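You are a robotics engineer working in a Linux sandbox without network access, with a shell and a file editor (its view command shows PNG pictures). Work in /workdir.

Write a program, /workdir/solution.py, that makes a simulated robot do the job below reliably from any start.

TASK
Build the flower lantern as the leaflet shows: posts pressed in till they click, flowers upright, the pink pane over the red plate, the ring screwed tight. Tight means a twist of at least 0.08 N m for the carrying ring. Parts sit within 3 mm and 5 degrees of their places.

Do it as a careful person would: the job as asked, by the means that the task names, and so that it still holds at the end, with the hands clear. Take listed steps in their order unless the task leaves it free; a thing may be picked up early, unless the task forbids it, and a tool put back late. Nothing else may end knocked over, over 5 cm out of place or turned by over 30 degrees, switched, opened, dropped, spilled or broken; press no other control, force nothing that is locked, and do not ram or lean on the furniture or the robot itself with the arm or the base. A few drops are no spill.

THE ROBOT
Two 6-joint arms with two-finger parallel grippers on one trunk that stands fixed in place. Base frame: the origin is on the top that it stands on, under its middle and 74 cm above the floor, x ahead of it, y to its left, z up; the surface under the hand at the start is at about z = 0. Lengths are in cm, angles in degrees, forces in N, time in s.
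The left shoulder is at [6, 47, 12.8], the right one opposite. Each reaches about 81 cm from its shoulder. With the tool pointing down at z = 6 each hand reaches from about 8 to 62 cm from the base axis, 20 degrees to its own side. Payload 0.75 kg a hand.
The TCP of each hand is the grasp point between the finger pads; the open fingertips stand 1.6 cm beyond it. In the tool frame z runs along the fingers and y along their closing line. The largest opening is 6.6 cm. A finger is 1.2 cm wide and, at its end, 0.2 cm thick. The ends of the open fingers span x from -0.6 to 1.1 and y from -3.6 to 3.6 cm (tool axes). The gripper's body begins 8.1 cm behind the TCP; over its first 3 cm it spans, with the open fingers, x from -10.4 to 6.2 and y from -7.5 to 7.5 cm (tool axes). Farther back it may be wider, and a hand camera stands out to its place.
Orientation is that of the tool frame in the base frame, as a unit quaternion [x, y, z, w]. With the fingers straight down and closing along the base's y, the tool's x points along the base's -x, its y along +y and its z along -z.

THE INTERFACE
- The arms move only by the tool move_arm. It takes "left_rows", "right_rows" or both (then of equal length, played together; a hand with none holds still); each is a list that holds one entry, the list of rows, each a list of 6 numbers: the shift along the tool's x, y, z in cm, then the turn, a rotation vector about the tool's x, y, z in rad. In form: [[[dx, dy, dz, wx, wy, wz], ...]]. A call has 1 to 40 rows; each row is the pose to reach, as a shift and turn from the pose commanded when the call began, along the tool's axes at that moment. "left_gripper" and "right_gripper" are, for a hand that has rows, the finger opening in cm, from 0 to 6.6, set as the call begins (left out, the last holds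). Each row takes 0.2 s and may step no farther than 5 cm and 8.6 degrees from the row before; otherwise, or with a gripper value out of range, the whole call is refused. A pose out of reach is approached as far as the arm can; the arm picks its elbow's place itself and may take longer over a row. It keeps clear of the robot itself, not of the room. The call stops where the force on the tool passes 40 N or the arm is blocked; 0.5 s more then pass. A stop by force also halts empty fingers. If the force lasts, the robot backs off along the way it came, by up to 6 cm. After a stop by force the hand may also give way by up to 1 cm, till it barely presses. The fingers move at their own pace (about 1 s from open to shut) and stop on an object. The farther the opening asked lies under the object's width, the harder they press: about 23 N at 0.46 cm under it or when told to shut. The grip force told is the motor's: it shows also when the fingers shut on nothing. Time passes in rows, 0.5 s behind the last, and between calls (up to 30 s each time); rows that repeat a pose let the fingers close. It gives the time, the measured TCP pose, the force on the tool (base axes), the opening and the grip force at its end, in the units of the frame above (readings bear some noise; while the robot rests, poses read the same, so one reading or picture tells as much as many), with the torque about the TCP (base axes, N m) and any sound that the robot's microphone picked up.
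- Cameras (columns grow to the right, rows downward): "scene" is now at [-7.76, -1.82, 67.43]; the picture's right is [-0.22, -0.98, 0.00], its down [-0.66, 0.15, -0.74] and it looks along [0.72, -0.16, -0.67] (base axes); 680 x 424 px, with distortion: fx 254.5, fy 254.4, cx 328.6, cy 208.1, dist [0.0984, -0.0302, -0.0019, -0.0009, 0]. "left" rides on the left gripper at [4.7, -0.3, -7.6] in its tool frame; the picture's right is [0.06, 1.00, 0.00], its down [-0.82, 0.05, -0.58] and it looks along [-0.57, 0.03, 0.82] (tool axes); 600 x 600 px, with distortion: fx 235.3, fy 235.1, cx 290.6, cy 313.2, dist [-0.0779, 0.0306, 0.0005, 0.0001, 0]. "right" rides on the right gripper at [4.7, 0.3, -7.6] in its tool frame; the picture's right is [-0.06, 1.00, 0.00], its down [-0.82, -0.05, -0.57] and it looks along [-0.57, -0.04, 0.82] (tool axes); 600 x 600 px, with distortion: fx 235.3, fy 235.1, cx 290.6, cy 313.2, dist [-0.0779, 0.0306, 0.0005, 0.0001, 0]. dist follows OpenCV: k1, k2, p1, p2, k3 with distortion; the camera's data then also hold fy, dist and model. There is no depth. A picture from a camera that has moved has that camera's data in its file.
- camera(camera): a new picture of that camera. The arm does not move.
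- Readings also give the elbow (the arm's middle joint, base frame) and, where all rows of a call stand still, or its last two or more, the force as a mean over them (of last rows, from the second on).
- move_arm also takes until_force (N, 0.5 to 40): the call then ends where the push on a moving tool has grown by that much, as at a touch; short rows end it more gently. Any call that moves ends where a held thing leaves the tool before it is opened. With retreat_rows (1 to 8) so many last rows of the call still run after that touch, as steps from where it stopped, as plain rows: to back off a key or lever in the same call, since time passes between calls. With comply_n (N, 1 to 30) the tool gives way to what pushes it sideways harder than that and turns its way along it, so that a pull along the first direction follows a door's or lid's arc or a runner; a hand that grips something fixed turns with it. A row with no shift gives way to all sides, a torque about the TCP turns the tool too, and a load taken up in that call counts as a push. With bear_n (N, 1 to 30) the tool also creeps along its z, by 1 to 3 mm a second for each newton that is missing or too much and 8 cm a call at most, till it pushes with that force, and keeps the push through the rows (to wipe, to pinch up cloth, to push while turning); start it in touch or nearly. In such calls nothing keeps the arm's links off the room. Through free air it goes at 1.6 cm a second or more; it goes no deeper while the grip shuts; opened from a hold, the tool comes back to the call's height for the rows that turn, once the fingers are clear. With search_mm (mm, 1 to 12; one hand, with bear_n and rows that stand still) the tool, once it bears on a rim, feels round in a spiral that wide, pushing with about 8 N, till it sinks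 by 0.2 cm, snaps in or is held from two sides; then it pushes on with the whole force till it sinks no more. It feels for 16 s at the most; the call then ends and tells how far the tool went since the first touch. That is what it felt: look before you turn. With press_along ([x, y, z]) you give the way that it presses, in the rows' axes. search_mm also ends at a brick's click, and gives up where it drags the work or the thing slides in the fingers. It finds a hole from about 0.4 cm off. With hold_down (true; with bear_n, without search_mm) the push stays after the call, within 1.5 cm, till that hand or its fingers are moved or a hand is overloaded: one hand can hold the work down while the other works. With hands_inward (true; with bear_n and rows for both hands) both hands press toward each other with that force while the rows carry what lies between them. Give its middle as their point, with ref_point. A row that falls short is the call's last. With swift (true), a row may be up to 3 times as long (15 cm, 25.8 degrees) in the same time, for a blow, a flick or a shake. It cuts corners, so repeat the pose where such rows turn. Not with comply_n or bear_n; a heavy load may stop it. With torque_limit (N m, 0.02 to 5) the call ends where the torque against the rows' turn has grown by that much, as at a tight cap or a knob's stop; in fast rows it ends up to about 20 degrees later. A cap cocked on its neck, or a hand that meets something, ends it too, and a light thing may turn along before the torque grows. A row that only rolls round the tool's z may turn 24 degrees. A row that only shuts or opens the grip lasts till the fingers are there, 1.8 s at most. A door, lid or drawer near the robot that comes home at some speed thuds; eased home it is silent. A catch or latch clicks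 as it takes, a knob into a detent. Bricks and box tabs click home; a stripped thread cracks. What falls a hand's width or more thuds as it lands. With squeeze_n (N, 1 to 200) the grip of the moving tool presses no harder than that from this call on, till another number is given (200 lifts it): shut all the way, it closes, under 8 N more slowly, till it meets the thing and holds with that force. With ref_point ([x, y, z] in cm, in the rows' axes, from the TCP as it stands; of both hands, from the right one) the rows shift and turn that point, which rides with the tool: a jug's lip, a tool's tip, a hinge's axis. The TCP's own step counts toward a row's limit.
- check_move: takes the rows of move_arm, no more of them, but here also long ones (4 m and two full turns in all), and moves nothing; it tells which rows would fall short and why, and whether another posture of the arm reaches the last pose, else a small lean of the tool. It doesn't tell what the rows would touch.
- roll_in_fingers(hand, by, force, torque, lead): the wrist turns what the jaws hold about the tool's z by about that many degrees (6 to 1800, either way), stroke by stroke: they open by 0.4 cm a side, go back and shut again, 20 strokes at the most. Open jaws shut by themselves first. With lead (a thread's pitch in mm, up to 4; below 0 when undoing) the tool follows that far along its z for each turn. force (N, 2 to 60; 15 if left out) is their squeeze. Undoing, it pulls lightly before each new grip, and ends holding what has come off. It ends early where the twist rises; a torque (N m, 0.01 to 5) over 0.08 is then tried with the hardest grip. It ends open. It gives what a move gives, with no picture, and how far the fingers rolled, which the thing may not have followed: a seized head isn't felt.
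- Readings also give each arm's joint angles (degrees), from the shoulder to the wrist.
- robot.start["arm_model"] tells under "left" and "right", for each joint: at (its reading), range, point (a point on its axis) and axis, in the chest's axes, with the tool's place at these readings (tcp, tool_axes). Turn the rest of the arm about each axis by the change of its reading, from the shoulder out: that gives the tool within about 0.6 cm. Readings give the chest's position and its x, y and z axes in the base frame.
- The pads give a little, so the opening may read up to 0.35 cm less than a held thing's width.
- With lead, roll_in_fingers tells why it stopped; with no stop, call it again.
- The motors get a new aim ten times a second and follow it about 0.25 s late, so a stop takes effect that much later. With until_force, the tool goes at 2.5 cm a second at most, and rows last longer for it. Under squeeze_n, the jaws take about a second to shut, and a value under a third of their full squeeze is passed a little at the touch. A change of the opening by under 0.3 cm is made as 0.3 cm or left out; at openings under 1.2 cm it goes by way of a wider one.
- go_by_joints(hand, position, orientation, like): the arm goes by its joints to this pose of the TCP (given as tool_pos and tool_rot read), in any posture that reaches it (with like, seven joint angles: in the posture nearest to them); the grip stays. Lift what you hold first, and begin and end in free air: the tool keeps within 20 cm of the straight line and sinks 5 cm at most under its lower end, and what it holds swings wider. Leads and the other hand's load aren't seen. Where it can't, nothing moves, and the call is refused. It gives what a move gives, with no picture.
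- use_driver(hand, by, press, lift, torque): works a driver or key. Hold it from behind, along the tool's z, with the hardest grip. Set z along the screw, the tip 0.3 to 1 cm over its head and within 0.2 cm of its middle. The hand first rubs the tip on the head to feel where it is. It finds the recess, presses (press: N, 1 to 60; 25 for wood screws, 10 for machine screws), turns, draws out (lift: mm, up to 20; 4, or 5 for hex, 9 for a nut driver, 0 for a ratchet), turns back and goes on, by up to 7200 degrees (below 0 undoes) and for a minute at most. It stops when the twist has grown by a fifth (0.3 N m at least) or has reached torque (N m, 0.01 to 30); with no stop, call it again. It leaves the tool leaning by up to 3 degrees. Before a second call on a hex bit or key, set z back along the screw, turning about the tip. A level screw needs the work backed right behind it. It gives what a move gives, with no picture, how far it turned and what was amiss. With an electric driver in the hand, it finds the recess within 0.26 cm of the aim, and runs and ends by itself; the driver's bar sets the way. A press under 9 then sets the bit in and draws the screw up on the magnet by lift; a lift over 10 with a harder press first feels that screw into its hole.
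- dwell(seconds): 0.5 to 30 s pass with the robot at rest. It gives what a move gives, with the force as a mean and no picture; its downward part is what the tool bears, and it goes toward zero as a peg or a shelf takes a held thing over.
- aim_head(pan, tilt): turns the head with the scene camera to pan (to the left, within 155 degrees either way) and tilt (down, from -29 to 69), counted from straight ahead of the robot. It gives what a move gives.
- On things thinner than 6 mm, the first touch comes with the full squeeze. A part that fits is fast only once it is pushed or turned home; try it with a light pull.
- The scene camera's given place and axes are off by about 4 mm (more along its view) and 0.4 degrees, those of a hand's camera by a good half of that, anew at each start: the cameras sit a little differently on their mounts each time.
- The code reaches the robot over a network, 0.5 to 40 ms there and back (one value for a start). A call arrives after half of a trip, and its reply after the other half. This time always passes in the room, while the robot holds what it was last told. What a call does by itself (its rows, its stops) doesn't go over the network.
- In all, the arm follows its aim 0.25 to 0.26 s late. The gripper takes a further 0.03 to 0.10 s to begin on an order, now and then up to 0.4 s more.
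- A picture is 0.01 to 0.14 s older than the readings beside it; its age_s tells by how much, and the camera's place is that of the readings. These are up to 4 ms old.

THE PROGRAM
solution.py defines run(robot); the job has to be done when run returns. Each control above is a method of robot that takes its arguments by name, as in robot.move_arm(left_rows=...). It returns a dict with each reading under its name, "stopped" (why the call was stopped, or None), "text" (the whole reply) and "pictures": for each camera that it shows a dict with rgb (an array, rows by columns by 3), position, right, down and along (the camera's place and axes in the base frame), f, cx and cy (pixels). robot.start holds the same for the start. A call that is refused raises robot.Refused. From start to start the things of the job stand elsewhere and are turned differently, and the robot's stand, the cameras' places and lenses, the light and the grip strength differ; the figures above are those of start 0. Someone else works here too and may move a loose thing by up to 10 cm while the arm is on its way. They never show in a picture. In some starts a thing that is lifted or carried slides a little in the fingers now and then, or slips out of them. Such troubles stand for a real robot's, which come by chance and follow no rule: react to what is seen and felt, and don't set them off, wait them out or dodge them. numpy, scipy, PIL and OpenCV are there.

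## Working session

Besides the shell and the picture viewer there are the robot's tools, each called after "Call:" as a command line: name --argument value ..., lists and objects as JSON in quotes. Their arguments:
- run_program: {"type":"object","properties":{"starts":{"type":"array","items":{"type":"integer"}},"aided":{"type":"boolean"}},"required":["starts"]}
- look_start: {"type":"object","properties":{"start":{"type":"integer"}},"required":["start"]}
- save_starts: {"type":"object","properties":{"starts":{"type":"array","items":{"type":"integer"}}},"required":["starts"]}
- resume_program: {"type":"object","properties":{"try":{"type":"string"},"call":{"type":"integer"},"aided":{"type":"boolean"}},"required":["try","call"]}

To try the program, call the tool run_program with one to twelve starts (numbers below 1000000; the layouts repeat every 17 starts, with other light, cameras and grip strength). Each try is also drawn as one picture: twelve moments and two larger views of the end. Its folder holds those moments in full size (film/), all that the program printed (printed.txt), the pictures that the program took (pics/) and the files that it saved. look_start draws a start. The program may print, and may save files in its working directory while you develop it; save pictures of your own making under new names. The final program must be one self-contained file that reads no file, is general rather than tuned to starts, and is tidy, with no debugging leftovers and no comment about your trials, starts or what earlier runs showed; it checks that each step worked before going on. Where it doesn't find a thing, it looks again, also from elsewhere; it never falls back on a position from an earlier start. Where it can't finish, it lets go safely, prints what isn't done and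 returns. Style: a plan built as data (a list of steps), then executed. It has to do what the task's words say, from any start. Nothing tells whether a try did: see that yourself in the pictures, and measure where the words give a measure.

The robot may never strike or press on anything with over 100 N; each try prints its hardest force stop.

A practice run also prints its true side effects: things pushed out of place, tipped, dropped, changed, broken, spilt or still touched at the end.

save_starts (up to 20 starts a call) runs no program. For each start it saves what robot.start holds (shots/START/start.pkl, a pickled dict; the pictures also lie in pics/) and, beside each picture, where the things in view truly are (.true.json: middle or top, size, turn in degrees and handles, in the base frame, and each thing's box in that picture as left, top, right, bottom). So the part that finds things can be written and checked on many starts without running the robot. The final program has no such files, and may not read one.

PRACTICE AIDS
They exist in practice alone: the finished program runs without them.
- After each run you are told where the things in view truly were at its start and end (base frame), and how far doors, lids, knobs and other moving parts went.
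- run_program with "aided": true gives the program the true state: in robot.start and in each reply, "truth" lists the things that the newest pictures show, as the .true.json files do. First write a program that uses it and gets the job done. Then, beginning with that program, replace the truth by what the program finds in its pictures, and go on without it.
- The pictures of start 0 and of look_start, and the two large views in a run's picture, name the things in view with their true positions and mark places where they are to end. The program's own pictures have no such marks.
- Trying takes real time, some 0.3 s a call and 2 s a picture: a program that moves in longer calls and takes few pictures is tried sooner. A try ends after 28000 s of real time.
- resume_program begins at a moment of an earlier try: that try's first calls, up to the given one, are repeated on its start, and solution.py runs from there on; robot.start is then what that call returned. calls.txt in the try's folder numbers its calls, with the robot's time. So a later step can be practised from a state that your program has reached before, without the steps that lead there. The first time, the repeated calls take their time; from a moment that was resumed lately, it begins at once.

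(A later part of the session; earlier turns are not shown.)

```bash
cd /workdir; cat src/h_steps.py
```

```text
# ------------------------------------------------------------------------------------- steps

WORKPLACE = np.array([39.3, -11.5, 0])      # the right hand can work all round the lantern here
MEETING = np.array([38., 0., 10.])          # where the left hand passes a pane to the right
ROOF_SEAT = POST_TOP - .75
BOSS_TOP, STUD_TOP = ROOF_SEAT + 5.95, ROOF_SEAT + 6.7
TIGHT = .08     # N m


def at_workplace(bench):
    error = offset(nearest(bench.base.T, pose()), pose(WORKPLACE))
    return -3.5 < error[0] < 1.8 and abs(error[1]) < 3.5 and norm(error[3:5]) < 3 and abs(error[5]) < 8


def bring_base(bench):
    """Slides the base to where the right hand can work on it, with its sides along x and y."""
    base = bench.base

    def room(T):
        gaps = [Body(BASE, T).gap(other) - (2 if other.shape is LIGHT else 0) for other in bench.others(base)]
        return min(.8, *gaps)

    shifts = sorted(grid((-2, -2), (.1, 2.1), 1).reshape(-1, 3), key=norm)
    place = max((pose(WORKPLACE + shift) for shift in shifts), key=room)
    arms = [arm for arm in bench.arms if arm.load in (None, base)]
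    arm, goal = take(bench, base, arms, BASE_GRIPS, [place @ spin(turn) for turn in QUARTERS], 1)
    half = nudged(base.T, offset(raised(goal, .4), base.T) / 2)
    half = max((pose(shift) @ half for shift in (ORIGIN, 2 * Y, -2 * Y, 2 * X, -2 * X)), key=room)
    arm.slide(arm.bringing(half), arm.bringing(raised(goal, .4)), step=1)
    arm.settle(arm.bringing(goal))
    release(arm)
    examine(bench, arm, base)
    base.T = nearest(base.T, place)
    require(at_workplace(bench), 'the base has not followed')


def fetch(bench, shape, arms, ways, seat, turns, height):
    """Brings a part to height above its seat on the base; gives the arm, and the seat as it is turned."""
    base = bench.base
    arm, goal = take(bench, bench.part(shape), arms, ways, [base.T @ seat @ spin(turn) for turn in turns], height)
    seat = inverse(base.T) @ goal
    bench.park(bench.other(arm))
    bench.travel(arm, arm.bringing(raised(base.T @ seat, height)))
    return arm, seat


def has_reached(bench, arm, stage, point):
    """Looks whether the load is turned as at a pose on the base, with a point of it in place or lower."""
    check(bench, arm, arm.load)
    error = offset(arm.load.T @ pose(point), bench.base.T @ stage @ pose(point))
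    print('  is_at', error)  #dbg
    return norm(error[:2]) < .42 and error[2] < .45 and norm(error[3:5]) < 5


def enter(bench, arm, mouth, point, within):
    """Feeds a point of the load into its opening; mouth is the load's pose on the base as it gets there."""
    target = apply(bench.base.T @ mouth, point)
    arm.aim(point, target, within)
    print('  aimed', arm.gains(point)[0] - target, offset(arm.load.T, bench.base.T @ mouth)[3:])  #dbg
    for push in (.5, .8):
        height = arm.dip(point, target[2] - push)
        print('  dip', arm.gains(point)[0] - target, arm.reply[arm.side + '_contact_force'], arm.wind)  #dbg
        if height < target[2] - .3:
            return True
    return False


def lodge(bench, arm, stages, point, within):
    """Looks, aims and tries till the load has gone through these poses on the base.

    At the first of them, a point of the load is at the mouth of its opening.
    """
    part, base, mouth = arm.load, bench.base, stages[0]
    check(bench, arm, part)
    for _ in range(8):
        arm.settle(arm.bringing(raised(base.T @ mouth, .7)))
        if has_reached(bench, arm, raised(mouth, .7), point) and enter(bench, arm, mouth, point, within):
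            if has_reached(bench, arm, raised(mouth, -.65), point):
                arm.slide(*(arm.bringing(base.T @ stage) for stage in stages[1:]), step=.3, free=False)
                print('  in', offset(part.T, base.T @ stages[-1]), arm.reply[arm.side + '_contact_force'], arm.wind)  #dbg
                if has_reached(bench, arm, stages[-1], point):
                    return
            arm.slide(raised(arm.T, apply(base.T @ mouth, point)[2] - part.bottom + 1), step=.5)
            check(bench, arm, part)
    raise Trouble('the part does not enter its place')


def leave(bench, arm, seat):
    """Lets go of the load, and makes sure by a picture that it sits in its place."""
    part = arm.load
    release(arm)
    part.T, part.seat = bench.base.T @ seat, seat
    check(bench, arm, part)
    require(bench.accept(part), 'the part does not sit in its place')


def fit_light(bench):
    """Sets the light into the well; if it stands cramped, it is first put down in the open."""
    if not at_workplace(bench):
        bring_base(bench)
    light, seat = bench.part(LIGHT), pose(WELL_FLOOR * Z)
    goals = [bench.base.T @ seat @ spin(turn) for turn in ALL_ROUND]
    if not light.carrier and not choose(bench, light, bench.arms, LIGHT_GRIPS, goals, 4.5, 3.5):
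        goals = [pose(spot) @ spin(turn) for spot in free_spots(bench, light) for turn in ALL_ROUND[::3]]
        set_down(bench, *take(bench, light, bench.arms, CRAMPED_LIGHT_GRIPS, goals, 4))
    arm, seat = fetch(bench, LIGHT, bench.arms, LIGHT_GRIPS, seat, ALL_ROUND, 4.5)
    lodge(bench, arm, [raised(seat, BASE_TOP - WELL_FLOOR), raised(seat, .25)], ORIGIN, .1)
    leave(bench, arm, seat)


def fit_post(bench, x, y):
    """Sets a post into a socket and presses it in."""
    socket = pose((x * SOCKET, y * SOCKET, SOCKET_FLOOR))
    arm, seat = fetch(bench, POST, [bench.right], POST_GRIPS, socket, QUARTERS, 4)
    arm.clicked = False
    lodge(bench, arm, [raised(seat, BASE_TOP - SOCKET_FLOOR), raised(seat, .1)], ORIGIN, .08)
    arm.press(16)
    arm.relax()
    print('  clicked', arm.clicked)  #dbg
    bench.clicks[x, y] = arm.clicked
    leave(bench, arm, seat)


def press_posts(bench):
    """Presses with shut fingers on each post that has not clicked yet."""
    arm = bench.right
    for (x, y), force in itertools.product(bench.clicks, (24, 30)):
        if not bench.clicks[x, y]:
            top = apply(bench.base.T, (x * SOCKET, y * SOCKET, POST_TOP))
            tip = tool(top, bearing(top - SHOULDERS[arm.side]), 8) @ pose(-1.6 * Z)
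            bench.travel(arm, raised(tip, 4))
            arm.fingers(0)
            arm.clicked = False
            arm.settle(raised(tip, .6))
            arm.slide(tip, free=False)
            arm.press(force)
            arm.relax()
            bench.clicks[x, y] = arm.clicked
            print('  clicked', arm.clicked)  #dbg
            arm.slide(raised(tip, 4))
    if not all(bench.clicks.values()):
        print('A post stands in its socket and is pressed hard, but no click was heard.')


def find_plate(bench):
    """Looks at the sides of the base in turn for the red plate; one side may be out of sight."""
    unseen = []
    for turn in (0, 270, 180, 90):
        side = bench.base.T @ spin(turn)
        eyes = [apply(side, (x, -7 - out, height)) for x in (0, -7, 7) for out, height in ((14, 24), (9, 26))]
        outlook = bench.outlook(eyes, apply(side, (0, -7, 1.2)), bench.arms, bench.arms)
        if not outlook:
            unseen.append(turn)
            continue
        arm, T = outlook
        bench.park(bench.other(arm))
        bench.travel(arm, T)
        view = bench.look(arm)
        require(bench.align(view), 'the lantern is not where it was')
        samples = apply(side, [(x, -6.9, z) for x in (-1.2, -.6, 0, .6, 1.2) for z in (.8, 1.2, 1.6)])
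        print('  plate', view.number, turn, view.at(view.share('red'), view.project(samples)).mean())  #dbg
        if view.at(view.share('red'), view.project(samples)).mean() > .4:
            bench.plate = turn
            return
    require(len(unseen) == 1, 'the red plate is not in sight')
    bench.plate = unseen[0]


def offer(bench, part, ways, goals):
    """Has the left hand hold a part out to the right hand, unless that has it already."""
    if part.carrier is not bench.right:
        arm, goal = take(bench, part, [bench.left], ways, goals, 0)
        bench.park(bench.right)
        bench.travel(arm, arm.bringing(goal))


def fit_pane(bench, colour, turn):
    """Slides a pane down between two posts, at a turn from the red plate, one corner first."""
    pane, base = bench.part(PANES[colour]), bench.base
    offer(bench, pane, PANE_SIDE_GRIPS, [pose(MEETING) @ spin(90 + half) for half in HALVES])
    slot = spin(bench.plate + turn) @ pose((0, -SOCKET, BASE_TOP))
    arm, seat = fetch(bench, pane.shape, [bench.right], PANE_TOP_GRIPS, slot, HALVES, 14)
    bench.call_witness(arm)
    checkpoint(bench, 'above_' + colour)  #dbg
    near = np.sign(apply(inverse(pane.T), arm.camera(arm.q)[:3, 3])[0])
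    corner = near * 4.2 * X

    def cocked(angle, inward, depth):
        """The pane with its near corner lowest, inward of the groove's floor and depth below its mouth."""
        place = corner - near * (inward - .05) * X + (POST_TOP - BASE_TOP - depth) * Z
        return seat @ pose(place) @ spin(near * angle, Y) @ pose(-corner)

    stages = (4.5, .22, 0), (4.5, -.15, .5), (4, -.15, 1.1), (0, .05, 2.5)
    lodge(bench, arm, [cocked(*stage) for stage in stages], corner, .08)
    arm.slide(arm.bringing(raised(base.T @ seat, .2)), step=.8, free=False)
    print('  down', offset(pane.T, base.T @ seat), arm.reply['right_contact_force'], arm.wind)  #dbg
    leave(bench, arm, seat)


def fit_roof(bench):
    arm, seat = fetch(bench, ROOF, [bench.right], ROOF_GRIPS, pose(ROOF_SEAT * Z), QUARTERS, 4)
    bench.call_witness(arm)
    checkpoint(bench, 'above_roof')  #dbg
    lodge(bench, arm, [raised(seat, POST_TOP - ROOF_SEAT), seat], ORIGIN, .1)
    leave(bench, arm, seat)


def fit_ring(bench):
    """Sets the ring on its stud and turns it there till the thread has caught; if it stands, it is first laid down."""
    ring, base, nut = bench.part(RING), bench.base, ORIGIN
    if not ring.carrier and lean(ring.T) < 45:
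        place = np.r_[ring.middle[:2], ring.bottom]
        goals = [pose(place) @ T for tilt in (90, -90) for T in resting(RING, [0], tilt, ALL_ROUND)]
        set_down(bench, *take(bench, ring, [bench.left], STANDING_RING_GRIPS, goals, 4))
        examine(bench, bench.left, ring)
    held_out = raised(pose(MEETING), 9) @ spin(-30) @ spin(35, X)
    offer(bench, ring, NUT_GRIPS, [held_out @ spin(10 + half) for half in HALVES])
    arm, _ = fetch(bench, RING, [bench.right], HOOP_GRIPS, pose(STUD_TOP * Z), ALL_ROUND, 1.2)
    arm.roll(-90 - arm.q[5])
    bench.call_witness(arm)
    checkpoint(bench, 'above_ring')  #dbg

    def caught():
        check(bench, arm, ring)
        place = (inverse(base.T) @ ring.T)[:3, 3] - STUD_TOP * Z
        print('  nut', place)  #dbg
        return place[2] < -.13 and norm(place[:2]) < .3

    caught()
    for _ in range(10):
        hand = tool(apply(base.T, (STUD_TOP + .6) * Z), arm.q[0] + 90)
        arm.settle(hand @ pose(-ring.local[:3, 3]))
        caught()
        stud = apply(base.T, STUD_TOP * Z)
        for depth in (-.2, .35):
            arm.aim(nut, stud, .06)
            arm.dip(nut, stud[2] - depth)
        print('  dip', arm.gains(nut)[0] - stud, arm.reply['right_contact_force'], arm.wind)  #dbg
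        arm.roll(180, torque_limit=.1)
        print('  turned', arm.gains(nut)[0] - stud, arm.reply['right_contact_force'], arm.wind)  #dbg
        if caught():
            break
        arm.dip(nut, stud[2] + .3)
        if caught():
            arm.dip(nut, stud[2] - .3)
            break
        arm.dip(nut, stud[2] + .6)
        arm.roll(-90 - arm.q[5])
    else:
        raise Trouble('the thread does not catch')
    arm.relax()
    arm.fingers(5)
    ring.ride(base)
    ring.local = pose((BOSS_TOP + .3) * Z, rot(bearing(ring.local[:3, 0]) * Z))


def grip_ring(bench, arm, ring):
    """Takes the ring on its stud by the hoop, with the wrist turned back, and bears down on it lightly."""
    heading = arm.q[0] + 70
    hand = tool(apply(ring.T, HOOP_GRIP * Z), heading + wrap(bearing(ring.T[:3, 0]) - heading, 180))
    arm.fingers(5)
    if norm(offset(hand, arm.T)[:3]) > 1.5:
        bench.travel(arm, raised(hand, 4))
    arm.roll(arm.solve(hand)[5] - arm.q[5])
    require(bench.refit([bench.look(arm)], bench.base, STEADY), 'the lantern is not where it was')
    hand[:3, 3] = apply(ring.T, HOOP_GRIP * Z)
    if norm(offset(hand, arm.T) / [.3, .3, .3, 1.5, 1.5, 5]) > 1:
        arm.settle(hand)
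    arm.aim(ORIGIN, hand[:3, 3], .1)
    arm.fingers(0, 16)
    print('  regrip', offset(arm.T, hand), arm.gap)  #dbg
    require(.1 < arm.gap < .8, 'the fingers have missed the ring')
    arm.dip(ORIGIN, arm.T[2, 3] - .3)


def draw_tight(arm, friction):
    """Turns the ring on by small steps; tells whether it then bears the twist that makes it tight."""
    arm.dip(ORIGIN, arm.T[2, 3] - .5)
    twists = [0]
    while len(twists) < 12 and min(twists[-2:]) < 2 * TIGHT:
        twists.append(arm.roll(1.5) - friction)
        print('    twist %.2f wind %.2f q %.1f' % (twists[-1], arm.wind[5], arm.q[5]), arm.T[2, 3])  #dbg
    return np.mean(twists[-2:]) > 1.4 * TIGHT


def tighten_ring(bench):
    """Turns the ring by half turns, with a new grip for each, till it is tight."""
    arm, (ring,) = bench.right, bench.fitted(RING)
    bench.park(bench.left)
    frictions, tight = [.03], False
    for _ in range(20):
        grip_ring(bench, arm, ring)
        start = arm.q[5]
        frictions.append(arm.roll(180, 5, torque_limit=.07))
        print('  turned %.0f twist %.2f' % (arm.q[5] - start, frictions[-1]), arm.wind, arm.T[:3, 3])  #dbg
        if arm.reply['stopped'] or frictions[-1] > 1.5 * TIGHT:
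            tight = draw_tight(arm, max(0, np.median(frictions[:-1])))
        ring.local = ring.local @ spin(start - arm.q[5])
        arm.relax()
        arm.fingers(5)
        if tight:
            break
    arm.slide(raised(arm.T, 4))
    require(tight, 'the ring does not get tight')
    bench.call_witness(arm)
    check(bench, arm, ring)
    print('  ring height', ring.local[:3, 3] - BOSS_TOP * Z)  #dbg
    require(ring.local[2, 3] < BOSS_TOP + .3, 'the ring is tight but not down on the roof')
```

```bash
cd /workdir; cat src/c_vision.py src/d_seek.py
```

```text
# ------------------------------------------------------------------------------------ vision

# Log ratios of red and blue to green, counted from those of the table top.
COLOURS = {
    'table': [(0, 0), (.04, -.06)], 'wood': [(.16, -.22), (.25, -.33)], 'white': [(-.11, .13)],
    'blue': [(-.4, .44), (-.28, .36)], 'green': [(-.41, -.16), (-.3, -.12)], 'teal': [(-.56, .23)],
    'pink': [(.2, .33), (.28, .28)], 'red': [(.8, .15)],
    'yellow': [(0, -.7), (.03, -.45)], 'gold': [(0, -.7), (.15, -.65)],
}
VIVID = 'blue', 'green', 'teal', 'pink', 'yellow'   # colours that no light or mirroring hides
TABLE = (28, -52), (66, 52)     # the corners of the part of the table that the hands can work on


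def grid(low, high, step):
    return np.stack(np.meshgrid(*map(np.arange, low, high, (step, step)), [0.], indexing='ij'), -1)[:, :, 0]


def camera_pose(picture):
    axes = np.array([picture['right'], picture['down'], picture['along']], float).T
    return pose(picture['position'], Rotation.from_matrix(axes).as_matrix())


class View:
    """A picture freed of lens distortion, with its camera's pose."""

    def __init__(self, picture):
        self.f = np.array([picture['f'], picture.get('fy', picture['f'])])
        self.centre = np.array([picture['cx'], picture['cy']])
        lens = np.c_[np.diag(self.f), self.centre]
        lens = np.r_[lens, [Z]]
        self.centre = self.centre + 20
        flat = np.r_[np.c_[np.diag(self.f), self.centre], [Z]]
        rgb = np.asarray(picture['rgb'])
        self.size = np.array(rgb.shape[1::-1]) + 40
        maps = cv2.initUndistortRectifyMap(lens, np.array(picture.get('dist', [0.] * 5), float),
                                           None, flat, tuple(self.size), cv2.CV_32FC1)
        self.rgb = cv2.remap(rgb, *maps, cv2.INTER_CUBIC, borderMode=cv2.BORDER_REPLICATE)
        self.valid = ((maps[0] > 2) & (maps[0] < rgb.shape[1] - 3)
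                      & (maps[1] > 2) & (maps[1] < rgb.shape[0] - 3))
        self.brightness = np.max(cv2.split(self.rgb), 0).astype(np.float32)
        self.T = camera_pose(picture)
        self.tint = np.zeros(2)
        self.hands = []
        self.shares, self.chamfers = {}, {}

    def project(self, points):
        local = apply(inverse(self.T), points)
        return local[..., :2] / np.maximum(local[..., 2:], .3) * self.f + self.centre

    def rays(self, pixels):
        return np.c_[(pixels - self.centre) / self.f, np.ones(len(pixels))] @ self.T[:3, :3].T

    def at(self, image, pixels):
        """The image's values at pixels; zero outside it."""
        x, y = np.moveaxis(pixels.round().astype(int), -1, 0)
        inside = (x >= 0) & (x < self.size[0]) & (y >= 0) & (y < self.size[1])
        values = image[y * inside, x * inside]
        return values * inside.reshape(inside.shape + (1,) * (image.ndim - 2))

    def chroma(self):
        log = np.log(cv2.GaussianBlur(self.rgb.astype(np.float32), (0, 0), .6) + 4)
        return log[..., ::2] - log[..., 1:2]

    def table_tint(self):
        """The commonest chroma where the table top should be."""
        pixels = self.project(grid(*TABLE, .5).reshape(-1, 3))
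        chroma = self.at(self.chroma(), pixels[self.at(self.valid & (self.brightness > 70), pixels)])
        tint = np.median(chroma, 0)
        for spread in (.15, .1, .07):
            tint = np.median(chroma[norm(chroma - tint) < spread], 0)
        return tint

    def share(self, colour):
        """How surely each pixel is of this colour, from 0 to 1."""
        if colour not in self.shares:
            self.shares[colour] = self._share(colour)
        return self.shares[colour]

    def _share(self, colour):
        red, blue = cv2.split(self.chroma() - self.tint.astype(np.float32))

        def distance(samples):
            return functools.reduce(np.minimum, (cv2.magnitude(red - r, blue - b) for r, b in samples))

        own = COLOURS[colour]
        others = [s for samples in COLOURS.values() if not set(samples) & set(own) for s in samples]
        lead = distance(others) - distance(own)
        bright = np.clip((self.brightness - (70 if colour == 'white' else 35)) / 20, 0, 1)
        return np.clip(.5 + 6 * lead, 0, 1) * bright * self.valid

    def chamfer(self, colour=None):
        """For 16 directions, how far each pixel is from an edge across it: any, or one at which a colour ends."""
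        if colour not in self.chamfers:
            rgb = cv2.GaussianBlur(self.rgb, (0, 0), .8)
            y, x = np.nonzero(cv2.Canny(rgb, 16, 32, L2gradient=True) * self.valid)

            def gradient(image):
                return np.stack([cv2.Sobel(image, cv2.CV_32F, k, 1 - k)[y, x] for k in (1, 0)], -1)

            slopes, ways = gradient(rgb), circle(1, 0, 16)[:, :2]
            chosen = abs(ways @ unit(slopes[np.arange(len(x)), norm(slopes).argmax(1)]).T) > .94
            if colour:
                chosen &= ways @ gradient(cv2.GaussianBlur(self.share(colour), (0, 0), 1.5)).T < -.4
            blank = np.ones((16, *self.valid.shape), np.uint8)
            blank[:, y, x] = ~chosen
            self.chamfers[colour] = np.array([cv2.distanceTransform(mask, cv2.DIST_L1, 3, dstType=cv2.CV_8U)
                                              for mask in blank])
        return self.chamfers[colour]

    def silhouette(self, bodies, corner=(0, 0), size=None):
        mask = np.zeros(tuple(self.size if size is None else size)[::-1], np.uint8)
        for body in bodies:
            if (body.middle - self.T[:3, 3]) @ self.T[:3, 2] < 0:
                continue
            pixels = ((self.project(apply(body.T, body.shape.corners)) - corner) * 8).astype(np.int32)
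            for part in np.split(pixels, np.cumsum([len(s) for s in body.shape.solids])[:-1]):
                cv2.fillConvexPoly(mask, cv2.convexHull(part), 1, cv2.LINE_8, 3)
        return mask

    def cover(self, body):
        """The logarithm of how much of its colour a body's silhouette takes in, if that colour stands out."""
        colour = body.shape.colour
        return np.log((self.silhouette([body]) * self.share(colour)).sum() + 50) if colour in (*VIVID, 'gold') else 0.

    def cast(self, pixels, bodies):
        """The depth and the colour of the nearest body at each pixel."""
        eye, rays = self.T[:3, 3], self.rays(pixels)
        ways, depth, colour = unit(rays), np.full(len(rays), np.inf), np.full(len(rays), '', object)
        for body in bodies:
            toward = body.middle - eye
            near = np.flatnonzero(toward @ toward - (ways @ toward) ** 2 < body.shape.radius ** 2)
            if len(near):
                local = inverse(body.T)
                hit = body.shape.hit(apply(local, eye), rays[near] @ local[:3, :3].T)
                nearer = hit < depth[near]
                depth[near[nearer]], colour[near[nearer]] = hit[nearer], body.shape.colour
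        return depth, colour


class Outline:
    """The edges of one body that one view should show, and where the picture has them."""

    def __init__(self, view, body, scene):
        self.view, self.body = view, body
        edges, R = body.shape.edges, body.T[:3, :3]
        points = apply(body.T, edges[:, :3])
        eye = view.T[:3, 3] - points
        depth = -eye @ view.T[:3, 2]
        n1, n2 = edges[:, 6:9] @ R.T, edges[:, 9:12] @ R.T
        facing = np.c_[(n1 * unit(eye)).sum(1), (n2 * unit(eye)).sum(1)]
        width = facing * edges[:, 12:] * view.f[0] / norm(eye)[:, None]
        bend = (n1 * n2).sum(1)
        contour = facing.prod(1) < 0
        crease = (width.min(1) > 3) & ((bend < .68) | (bend > .9999))
        pixels = view.project(points)
        along = view.project(points + .01 * edges[:, 3:6] @ R.T) - pixels
        across = unit(along) @ [[0, -1], [1, 0]]
        outward = view.project(points + .01 * (n1 + n2)) - pixels
        across *= np.where((outward * across).sum(1) < 0, -1, 1)[:, None]
        keep = np.flatnonzero((contour | crease) & (depth > 1.5) & view.at(view.valid, pixels))
        keep = keep[view.cast(pixels[keep], [body])[0] > depth[keep] - .15]
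        inside, outside = (pixels[keep] + side * across[keep] for side in (-3, 3))
        others = [b for b in scene if b is not body] + view.hands
        near, colour = (a.reshape(2, -1) for a in view.cast(np.r_[inside, outside], others))
        free = ((near > depth[keep] - .3) & ((colour != 'dark') | (near > depth[keep] + 3))).all(0)
        alike = (colour[1] == body.shape.colour) | (view.cast(outside, [body])[0] < near[1])
        self.border = (contour[keep] & ~alike)[free]
        keep = keep[free]
        self.local, self.across = edges[keep, :3], across[keep]
        self.weight = np.minimum(1, norm(along[keep]) * 100 / 4)
        self.share = view.share(body.shape.colour)

    def search(self, reach):
        """Looks for the likeliest edge within reach pixels across each expected one."""
        self.found = self.view.project(apply(self.body.T, self.local))
        self.seen = np.zeros(len(self.found), bool)
        if not len(self.found):
            return
        steps = np.arange(-reach - 2.5, reach + 2.6, .5)
        line = self.found[:, None] + steps[:, None] * self.across[:, None]

        def profile(image):
            rows = [(line + k * self.across[:, None, ::-1] * [1, -1]).astype(np.float32)
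                    for k in (-1, 0, 1)]
            return np.mean([cv2.remap(image, row, None, cv2.INTER_CUBIC) for row in rows], axis=0)

        slope = norm(gaussian_filter1d(profile(self.view.rgb), 1.4, axis=1, order=1))
        share = profile(self.share)
        drop = np.roll(share, 4, 1) - np.roll(share, -4, 1)
        merit = np.sqrt(slope) * np.where(self.border[:, None], .1 + np.clip(drop, 0, 1), 1)
        merit *= (slope >= np.roll(slope, 1, 1)) & (slope >= np.roll(slope, -1, 1))
        merit *= np.exp(-.5 * (steps / reach) ** 2) * (abs(steps) <= reach)
        rows, best = np.arange(len(line)), np.clip(merit.argmax(1), 1, len(steps) - 2)
        a, b, c = (slope[rows, best + k] for k in (-1, 0, 1))
        shift = steps[best] + .25 * np.clip((a - c) / (a - 2 * b + c - 1e-9), -1, 1)
        self.found = self.found + shift[:, None] * self.across
        self.seen = (merit[rows, best] > 0) & (b > 1.3) & self.view.at(self.view.valid, self.found)

    def errors(self):
        """The edges' points, their errors in pixels, and those errors' gradients per cm."""
        points = apply(self.body.T, self.local)
        pixels = self.view.project(points)
        gradient = [((self.view.project(points + .01 * axis) - pixels) * self.across).sum(1) * 100
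                    for axis in (X, Y, Z)]
        return points, ((pixels - self.found) * self.across).sum(1), np.transpose(gradient)

    def support(self):
        """The weight of the edges that the picture bears out by their place and colour, and that of all."""
        points, error, _ = self.errors()
        inside, outside = (self.view.at(self.share, self.view.project(points) + side * self.across)
                           for side in (-2, 2.5))
        lacking = 1 - (inside - self.border * outside).clip(0)
        credit = np.exp(-error ** 2) * (1 - (.85 if self.body.shape.colour in VIVID else .4) * lacking)
        return np.array([self.weight @ (self.seen * credit), self.weight.sum()])


def fit(views, bodies, scene, slack, reaches=(9, 7, 5, 3, 2, 2)):
    """Moves bodies and views till their edges meet those in the pictures.

    slack maps what may move, carriers first, to the doubt in its pose: shifts and turns along
    the base axes.  Returns the share of the bodies' edges that the pictures bear out.
    """
    movers = list(slack)
    priors = [mover.T for mover in movers]
    stiffness = np.concatenate([np.asarray(slack[mover], float) ** -2 for mover in movers])
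    scene = list(scene) + [body for body in bodies if body not in scene]
    for index, reach in enumerate(reaches):
        if index == 0 or (index == len(reaches) - 2 and reaches[0] > 3):
            outlines = [Outline(view, body, scene) for view in views for body in bodies]
        for edges in outlines:
            edges.search(reach)
        for scale in (reach * .7, reach * .5, reach * .35):
            matrix = np.diag(stiffness)
            pull = stiffness * np.concatenate([offset(m.T, T) for m, T in zip(movers, priors)])
            for edges in outlines:
                points, error, gradient = edges.errors()
                weight = edges.weight * edges.seen / (1 + (error / scale) ** 2) ** 2 / scale ** 2
                rows = np.zeros((len(points), len(stiffness)))
                own = edges.body if edges.body in slack else edges.body.carrier
                for mover, sign in ((own, 1), (edges.view, -1)):
                    if mover in slack:
                        k = 6 * movers.index(mover)
                        turn = np.radians(np.cross(points - mover.T[:3, 3], gradient))
                        rows[:, k:k + 6] = sign * np.c_[gradient, turn]
                matrix += rows.T * weight @ rows
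                pull += rows.T * weight @ error
            twists = np.linalg.solve(matrix, -pull).reshape(-1, 6)
            for mover, T in [(m, nudged(m.T, twist)) for m, twist in zip(movers, twists)]:
                mover.T = T
    good, count = sum(edges.support() for edges in outlines)
    return good / max(count, 12)


class Hunt:
    """Searches far and wide for the twists of a body that lay its marks' edges onto those in some views."""

    def __init__(self, views, marks, scene, body):
        self.random = np.random.default_rng(0)
        outlines = [Outline(view, mark, scene + marks) for view in views for mark in marks]
        total = sum(edges.weight.sum() for edges in outlines)
        self.samples, slopes = [], []
        for edges in outlines:
            keep = self.random.random(len(edges.weight)) * total < 200 * edges.weight
            points, across = apply(edges.body.T, edges.local[keep]), edges.across[keep]
            pixels = edges.view.project(points)
            motion = np.array([edges.view.project(apply(nudged(body.T, twist) @ inverse(body.T), points)) - pixels
                               for twist in np.eye(6) / 100]) * 100
            way = np.round(np.arctan2(across[:, 1], across[:, 0]) * 8 / np.pi).astype(int) % 16
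            self.samples.append((edges, pixels, motion, way, edges.border[keep]))
            slopes.append((motion * across).sum(-1))
        slopes = np.hstack(slopes)
        self.count = max(1, slopes.shape[1])
        self.metric = slopes @ slopes.T / self.count    # the mean square of the pixels that a twist moves edges by

    def rate(self, twists, blur, doubt):
        score, credit = -.002 * norm(twists / doubt) ** 2, .5 / (1 + (np.arange(256) / blur) ** 2) / self.count
        for edges, pixels, motion, way, border in self.samples:
            view = edges.view
            x, y = ((pixels[:, k] + .5 + twists @ motion[..., k]).astype(int).clip(0, view.size[k] - 1)
                    for k in (0, 1))
            index = (way * view.size[1] + y) * view.size[0] + x
            plain = view.chamfer().take(index)
            tinted = np.where(border, view.chamfer(edges.body.shape.colour).take(index), plain)
            score += (credit[plain] + credit[tinted]).sum(-1)
        return score

    def leaders(self, twists, scores, count, apart):
        """The best twists that differ by so many pixels."""
        best, twists = [], twists[np.argsort(-scores)]
        while len(twists) and len(best) < count:
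            best.append(twists[0])
            twists = twists[((twists - best[-1]) @ self.metric * (twists - best[-1])).sum(1) > apart ** 2]
        return np.array(best)

    def twists(self, doubt, count):
        twists = self.random.normal(size=(3000, 6)) * doubt * self.random.uniform(.3, 1.7, (3000, 1))
        twists = self.leaders(twists, self.rate(twists, 5, doubt), 16, 3)
        for blur in (5, 4, 3, 3, 2, 2, 1.5, 1.2):
            spread = np.linalg.inv(self.metric / (blur / 3) ** 2 + np.diag((doubt / 2) ** -2))
            steps = self.random.multivariate_normal(np.zeros(6), spread, 50) * np.linspace(0, 1, 50)[:, None] ** .5
            scores = self.rate(twists[:, None] + steps, blur, doubt)
            twists = twists + steps[scores.argmax(1)]
        return self.leaders(twists, scores.max(1), count, 1.5)


class Matcher:
    """Rates poses of a shape by how well its silhouette covers its colour in some views.

    Bodies of the scene that may hide it, which for a shape known to be near a place are
    those before that place, do not count against a pose.
    """

    def __init__(self, views, shape, scene, near=None):
        self.views, self.shape, self.votes = views, shape, []
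        alike = [body for body in scene if set(COLOURS[body.shape.colour]) & set(COLOURS[shape.colour])]
        for view in views:
            eye = view.T[:3, 3]
            before = [body for body in scene if body.shape is not BASE
                      and (near is None or norm(body.middle - eye) < norm(near - eye))]
            blind, hidden = (cv2.dilate(view.silhouette(bodies), np.ones((3, 3), np.uint8))
                             for bodies in (view.hands + alike, before))
            votes = (2 * view.share(shape.colour) - 1) * view.valid * (1 - blind)
            self.votes.append(np.where(hidden, votes.clip(0), votes))

    def _patches(self, T):
        body = Body(self.shape, T)
        for view, votes in zip(self.views, self.votes):
            pixels = view.project(apply(T, self.shape.corners))
            low = np.clip(pixels.min(0) - 8, 0, view.size).astype(int)
            high = np.clip(pixels.max(0) + 8, 0, view.size).astype(int)
            if (high > low).all():
                yield (view.silhouette([body], low, high - low), votes[low[1]:high[1], low[0]:high[0]],
                       norm(body.middle - view.T[:3, 3]))

    def score(self, T):
        return sum(float((mask * votes).sum()) * distance for mask, votes, distance in self._patches(T))

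    def overlap(self, T):
        """Silhouette and colour in common, as a share of both together."""
        common, union = 0., 0.
        for mask, votes, distance in self._patches(T):
            around = cv2.dilate(mask, np.ones((13, 13), np.uint8))
            common += distance * (mask * (votes > 0)).sum()
            union += distance * ((around * (votes > 0)).sum() + (mask * (votes < 0)).sum())
        return common / max(union, 1000)

    def climb(self, T):
        """Improves T by shifts and turns on the table."""
        frame, best = pose(apply(T, self.shape.middle)), self.score(T)
        for scale in (1, .5):
            steps = [step for k in (scale, -scale) for step in (pose(.3 * k * X), pose(.3 * k * Y), spin(5 * k))]
            for _ in range(6):
                before = best
                for step in steps:
                    trial = frame @ step @ inverse(frame) @ T
                    score = self.score(trial)
                    if score > best:
                        T, best = trial, score
                if best == before:
                    break
        return T

    def merit(self, T, shifts):
        """A quick rating of T under many shifts at once."""
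        inner = apply(T, self.shape.inner) + shifts[..., None, :]
        return sum(view.at(votes, view.project(inner)).clip(-.4).mean(-1)
                   for view, votes in zip(self.views, self.votes))


def resting(shape, heights, tilt, turns):
    """Poses of a shape that rests at these heights, with its middle over the origin."""
    poses = [spin(turn) @ spin(tilt, X) @ pose(-shape.middle) for turn in turns]
    return [raised(T, height - apply(T, shape.corners)[:, 2].min()) for height in heights for T in poses]


BOARD = .9      # the height of the racks' boards
RESTS = {
    BASE: resting(BASE, [0], 0, range(0, 90, 10)),
    LIGHT: resting(LIGHT, [0, BOARD], 0, [0]) + resting(LIGHT, [0], 24, range(0, 360, 45)),
    POST: resting(POST, [2.3], 0, range(0, 90, 15)),
    ROOF: resting(ROOF, [BOARD, 0], 0, range(0, 90, 10)),
    RING: (resting(RING, [BOARD, 0], 101, range(0, 360, 20)) + resting(RING, [BOARD, 0], 0, range(0, 180, 20))),
    **{pane: resting(pane, [BOARD], 0, range(90, 270, 10)) for pane in PANES.values()}}
LOOSE = np.array([2., 2., 1., 4., 4., 10.])     # the doubt in a pose that is only roughly known
RESTING = np.array([1., 1., .15, 2., 2., 10.])  # the same for a thing that rests as it should
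WOBBLE = np.array([.15, .15, .15, .2, .2, .2])   # the same for a camera


def study(views, guess, scene):
    """A body as it rests near a guess, and by how much the views bear that out better than chance would."""
    def rated(T):
        body, places = Body(shape, T), [view.T for view in views]
        fit(views, [body], scene, {body: RESTING}, (5, 3, 2))
        overlap = matcher.overlap(body.T)
        support = fit(views, [body], scene, dict.fromkeys(views, WOBBLE), (3, 2))
        for view, T in zip(views, places):
            view.T = T
        return body, .7 * support + .3 * overlap - (.26 if shape.colour in VIVID else .42)

    shape, place = guess.shape, guess.middle
    matcher = Matcher(views, shape, scene, place)
    results = [rated(guess.T)]
    if results[0][1] < .27 + .15 * (shape.colour in VIVID):
        shifts = grid(place[:2] - 2.4, place[:2] + 2.5, .3).reshape(-1, 3)
        starts = [pose(shifts[matcher.merit(rest, shifts).argmax()]) @ rest for rest in RESTS[shape]]
        for start in sorted(starts, key=matcher.score)[-4:] if len(starts) > 10 else starts:
            results.append(rated(matcher.climb(start)))
    return max(results, key=lambda result: result[1])


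def seek(views, shape, scene):
    """The likeliest body of a shape on the table that is not in the scene yet, or None."""
    matcher = Matcher(views, shape, scene)
    rest, places = RESTS[shape][0], grid(*TABLE, min(1., shape.radius / 8))
    merit = cv2.GaussianBlur(matcher.merit(rest, places), (0, 0), .7)
    peaks = (merit == cv2.dilate(merit, np.ones((7, 7), np.uint8))) & (merit > merit.max() - 2)
    guesses = [Body(shape, pose(place) @ rest) for place in places[peaks][np.argsort(-merit[peaks])[:12]]]
    parts = [body for body in scene if body.shape in RESTS]
    guesses = [guess for guess in guesses if all(part.distance(guess.middle[None])[0] > 1 for part in parts)]
    best = None, 0
    for guess in sorted(guesses, key=lambda guess: -matcher.overlap(guess.T))[:3]:
        body, trust = study(views, guess, scene)
        if trust > best[1] and all(body.gap(part) > -.3 for part in parts):
            best = body, trust
        if best[1] > .13:
            break
    return best[0]
```

```bash
cd /workdir; cat dev/hooks.py dev/x2.py dev/r0.py dev/r2.py dev/st.py dev/ed.py dev/sum.sh dev/lg.sh; ls dev; ls runs | tail -30; df -h . | tail -1
```

```text
# ---- dev hooks
import pickle, time, sys, traceback, os
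np.set_printoptions(precision=2, suppress=True, linewidth=200)
if __name__ == '<run_path>':
    _log = open('log.txt', 'w', buffering=1); _print = print
    def print(*a, **k): _print(*a, file=_log, **k)
class Proxy:
    def __init__(s, robot): s.__dict__.update(r=robot, n=0, shots=0, clock=0, start=robot.start, Refused=robot.Refused, last=robot.start, truth=robot.start.get('truth', []))
    def __getattr__(s, k):
        f = getattr(s.r, k)
        def call(**kw):
            r = f(**kw); s.n += 1; s.last = r; s.clock = r.get('clock', s.clock)
            if k == 'camera': s.truth = r.get('truth', [])
            if r.get('stopped'): print('   [%d] STOP' % s.n, r['stopped'])
            extra = {a: b for a, b in r.items() if 'sound' in a or 'heard' in a}
            if extra: print('   [%d]' % s.n, extra)
            return r
        return call
def _names():
    d = {id(v): ('g', k) for k, v in globals().items() if isinstance(v, (type, Shape, Body)) and not k.startswith('_') and (not isinstance(v, type) or v.__module__ == Shape.__module__)}
    d.update({id(v): ('p', k) for k, v in PANES.items()}); return d
def dump(obj, name):
    names = _names()
    class P(pickle.Pickler):
        def persistent_id(s, o): return ('r', 0) if isinstance(o, Proxy) else names.get(id(o))
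    with open(name, 'wb') as f: P(f).dump(obj)
def undump(name, robot=None):
    class U(pickle.Unpickler):
        def persistent_load(s, p): return robot if p[0] == 'r' else PANES[p[1]] if p[0] == 'p' else globals()[p[1]]
    return U(open(name, 'rb')).load()
_look = Bench.look
def _saving_look(self, arm=None):
    v = _look(self, arm); r = self.robot; name = arm.side if arm else 'scene'
    v.number = r.shots
    dump(dict(pic=r.last['pictures'][name], cam=name, T=v.T, tint=v.tint, hands=v.hands, truth=r.truth, call=r.n, things=self.things,
              arms={a.side: dict(q=a.q, error=a.error, gap=a.gap, mount=a.mount, T=a.T, load=a.load) for a in self.arms}), 'shot%03d.pkl' % r.shots)
    r.shots += 1
    return v
Bench.look = _saving_look
def true_of(truth, body):
    key = {BASE: 'base', POST: 'corner post', ROOF: 'roof', RING: 'ring', LIGHT: 'votive'}.get(body.shape, body.shape.colour + ' flower')
    c = [t for t in truth if key in t['name']]
    return min(c, key=lambda t: norm(np.array(t['centre']) - body.middle)) if c else None
def tell(bench, body, tag=''):
    t = true_of(bench.robot.truth, body)
    s = '%s %s %s yaw %.1f lean %.1f' % (tag, body.shape.colour, body.T[:3, 3], bearing(body.T[:3, 0]), lean(body.T))
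    if t: s += ' | true c %s yaw %s tilt %s foot %s dxy %s' % (t['centre'], t['yaw'], t['tilt'], t['foot_top_z'], (body.middle - t['centre'])[:2])
    print(s)
def checkpoint(bench, tag):
    dump((bench, bench.robot.n, bench.robot.shots), 'state_%s.pkl' % tag)
    print('== %s call %d clock %.0f real %.0f cpu %.0f' % (tag, bench.robot.n, bench.robot.clock, time.time() - _t0, time.process_time()))
_t0 = time.time()
def resume(robot, run, tag):
    p = Proxy(robot); bench, p.n, p.shots = undump('/workdir/runs/%s/state_%s.pkl' % (run, tag), p); return bench
def rel(bench, part):
    t, tb = true_of(bench.robot.truth, part), true_of(bench.robot.truth, bench.base)
    d = part.middle - bench.base.middle
    print('  rel', part.shape.colour, d, 'lean %.1f' % lean(part.T), *(('err', d - np.subtract(t['centre'], tb['centre']), 'tilt', t['tilt'], 'foot', t['foot_top_z'], 'base', tb['centre'], tb['yaw']) if t and tb else ()))
def auto(robot, *cands):
    "resume the candidate (run, tag) that fits robot.start"
    st = robot.start; best = None
    for run, tag in cands:
        b, n, shots = undump('/workdir/runs/%s/state_%s.pkl' % (run, tag))
        d = 99
        if 'right_tool_pos' in st: d = sum(abs(joints(a.side, read_pose(st, a.side)) - a.q).sum() for a in b.arms)
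        elif os.path.exists('/workdir/runs/%s/shot%03d.pkl' % (run, shots - 1)):
            s = undump('/workdir/runs/%s/shot%03d.pkl' % (run, shots - 1))
            if s['cam'] in st['pictures']: d = norm(np.subtract(s['pic']['position'], st['pictures'][s['cam']]['position']))
        if best is None or d < best[0]: best = d, run, tag
    print('resuming', best); return resume(robot, *best[1:])
NAMES = 'cal survey base light post1 post2 post3 post4 press plate blue yellow green pink roof ring tight'.split()
STEPS = [(n, *s[1:]) for n, s in zip(NAMES, PLAN)]
def go(b, first=None, last=None):
    try:
        for step in STEPS[NAMES.index(first) if first else 0: NAMES.index(last) + 1 if last else None]:
            if not carry_out(b, *step): break
    except Exception:
        print(traceback.format_exc()); checkpoint(b, 'fail')
_run = run
def run(robot):
    global _bench
    try: _run(Proxy(robot))
    except Exception: print(traceback.format_exc())
Body.seat = None
def run(robot):
    b = auto(robot, ('030_start7', 'ring')); b.clicks = {}
    global ATTEMPTS; ATTEMPTS = 1
    go(b, 'tight', 'tight')
    status(b, 'end')
def status(b, tag):
    a = b.right; rep = a.reply; b.look(b.left)
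    t = {x['name']: x for x in b.robot.truth}
    r, ba, ro = t.get('carrying ring'), t.get('lantern base'), t.get('lantern roof')
    print(tag, 'q', a.q, 'wind', a.wind, 'F', a.reply['right_contact_force'], 'M', rep['right_wrist_torque'], a.reply['right_wrist_torque'], 'gap', a.gap, 'tcp', a.T[:3, 3])
    print('      ring', r and (r['centre'], r['yaw'], r['tilt'], r['foot_top_z']), 'roof', ro and (ro['centre'], ro['yaw'], ro['tilt']), 'base', ba and (ba['centre'], ba['yaw']))
def roll(a, by, step=20, **opt):
    n = int(np.ceil(abs(by) / step)); q0 = a.q[5]
    rows = [[0, 0, 0, 0, 0, np.radians(by * (k + 1) / n)] for k in range(n)]
    a.note(a.robot.move_arm(right_rows=[rows], **opt))
    print('   roll', by, opt, 'went %.1f' % (a.q[5] - q0), '|', a.reply['clock'], 'M', a.reply['right_wrist_torque'], 'gap', a.gap, 'z %.2f' % a.T[2, 3])
    a.command = a.q.copy() if a.reply['stopped'] else a.command + np.eye(6)[5] * by
    return a.reply['stopped']
def sub(f, a, b):
    f = '/workdir/src/' + f; s = open(f).read(); assert s.count(a) == 1, (f, a, s.count(a)); open(f, 'w').write(s.replace(a, b))
def span(f, a, b, new):
    "replace from a up to (not including) b"
    f = '/workdir/src/' + f; s = open(f).read(); assert s.count(a) == 1, (f, a, s.count(a)); i = s.index(a); j = s.index(b, i + 1) if b else len(s); open(f, 'w').write(s[:i] + new + s[j:])
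#!/bin/bash
for r in /workdir/runs/$1_*; do echo "## $(basename $r): $(tail -1 $r/log.txt | cut -c1-100)"; grep -E "^==" $r/log.txt | grep -v above | awk '{printf "%s:%s ", $2,$4}'; echo; grep -E "^Trouble|STOP|clicked False|Error" $r/log.txt | grep -v "torque grew" | cut -c1-150 | uniq -c; done
#!/bin/bash
# lg.sh run from to
sed -n "/^== $2 /,/^== $3 /p" /workdir/runs/$1/log.txt | grep -vE "^    aim|^    press|^  File|^    [a-z^~]|^Traceback|^$|^<run|^ +\^|^ +~" | cut -c1-${4:-190}
arm.py
cal.pkl
cal0.pkl
cam.py
cases.py
common.py
dry.py
e1.py
e10.py
e11.py
e12.py
e2.py
e3.py
e4.py
e5.py
e6.py
e7.py
e8.py
e9.py
ed.py
errs.py
fit0.py
hooks.py
kin.py
lg.sh
lib.py
mont.py
mot0.py
moves.py
r0.py
r1.py
r2.py
r3.py
ringlog.py
sh.py
show_ring.py
st.py
sum.sh
sv.py
t.py
t2.py
world.py
x0.py
x1.py
x2.py
x3.py
026_start7
027_start7
028_start7
029_start7
030_start7
031_start7
032_start17
032_start18
032_start19
032_start22
032_start23
032_start25
032_start27
032_start29
032_start30
032_start31
032_start32
032_start33
033_start17
033_start20
033_start21
033_start24
033_start25
033_start26
033_start27
033_start28
033_start32
033_start35
033_start36
033_start39
/dev/vda        252G  9.3G   72G  12% /
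```

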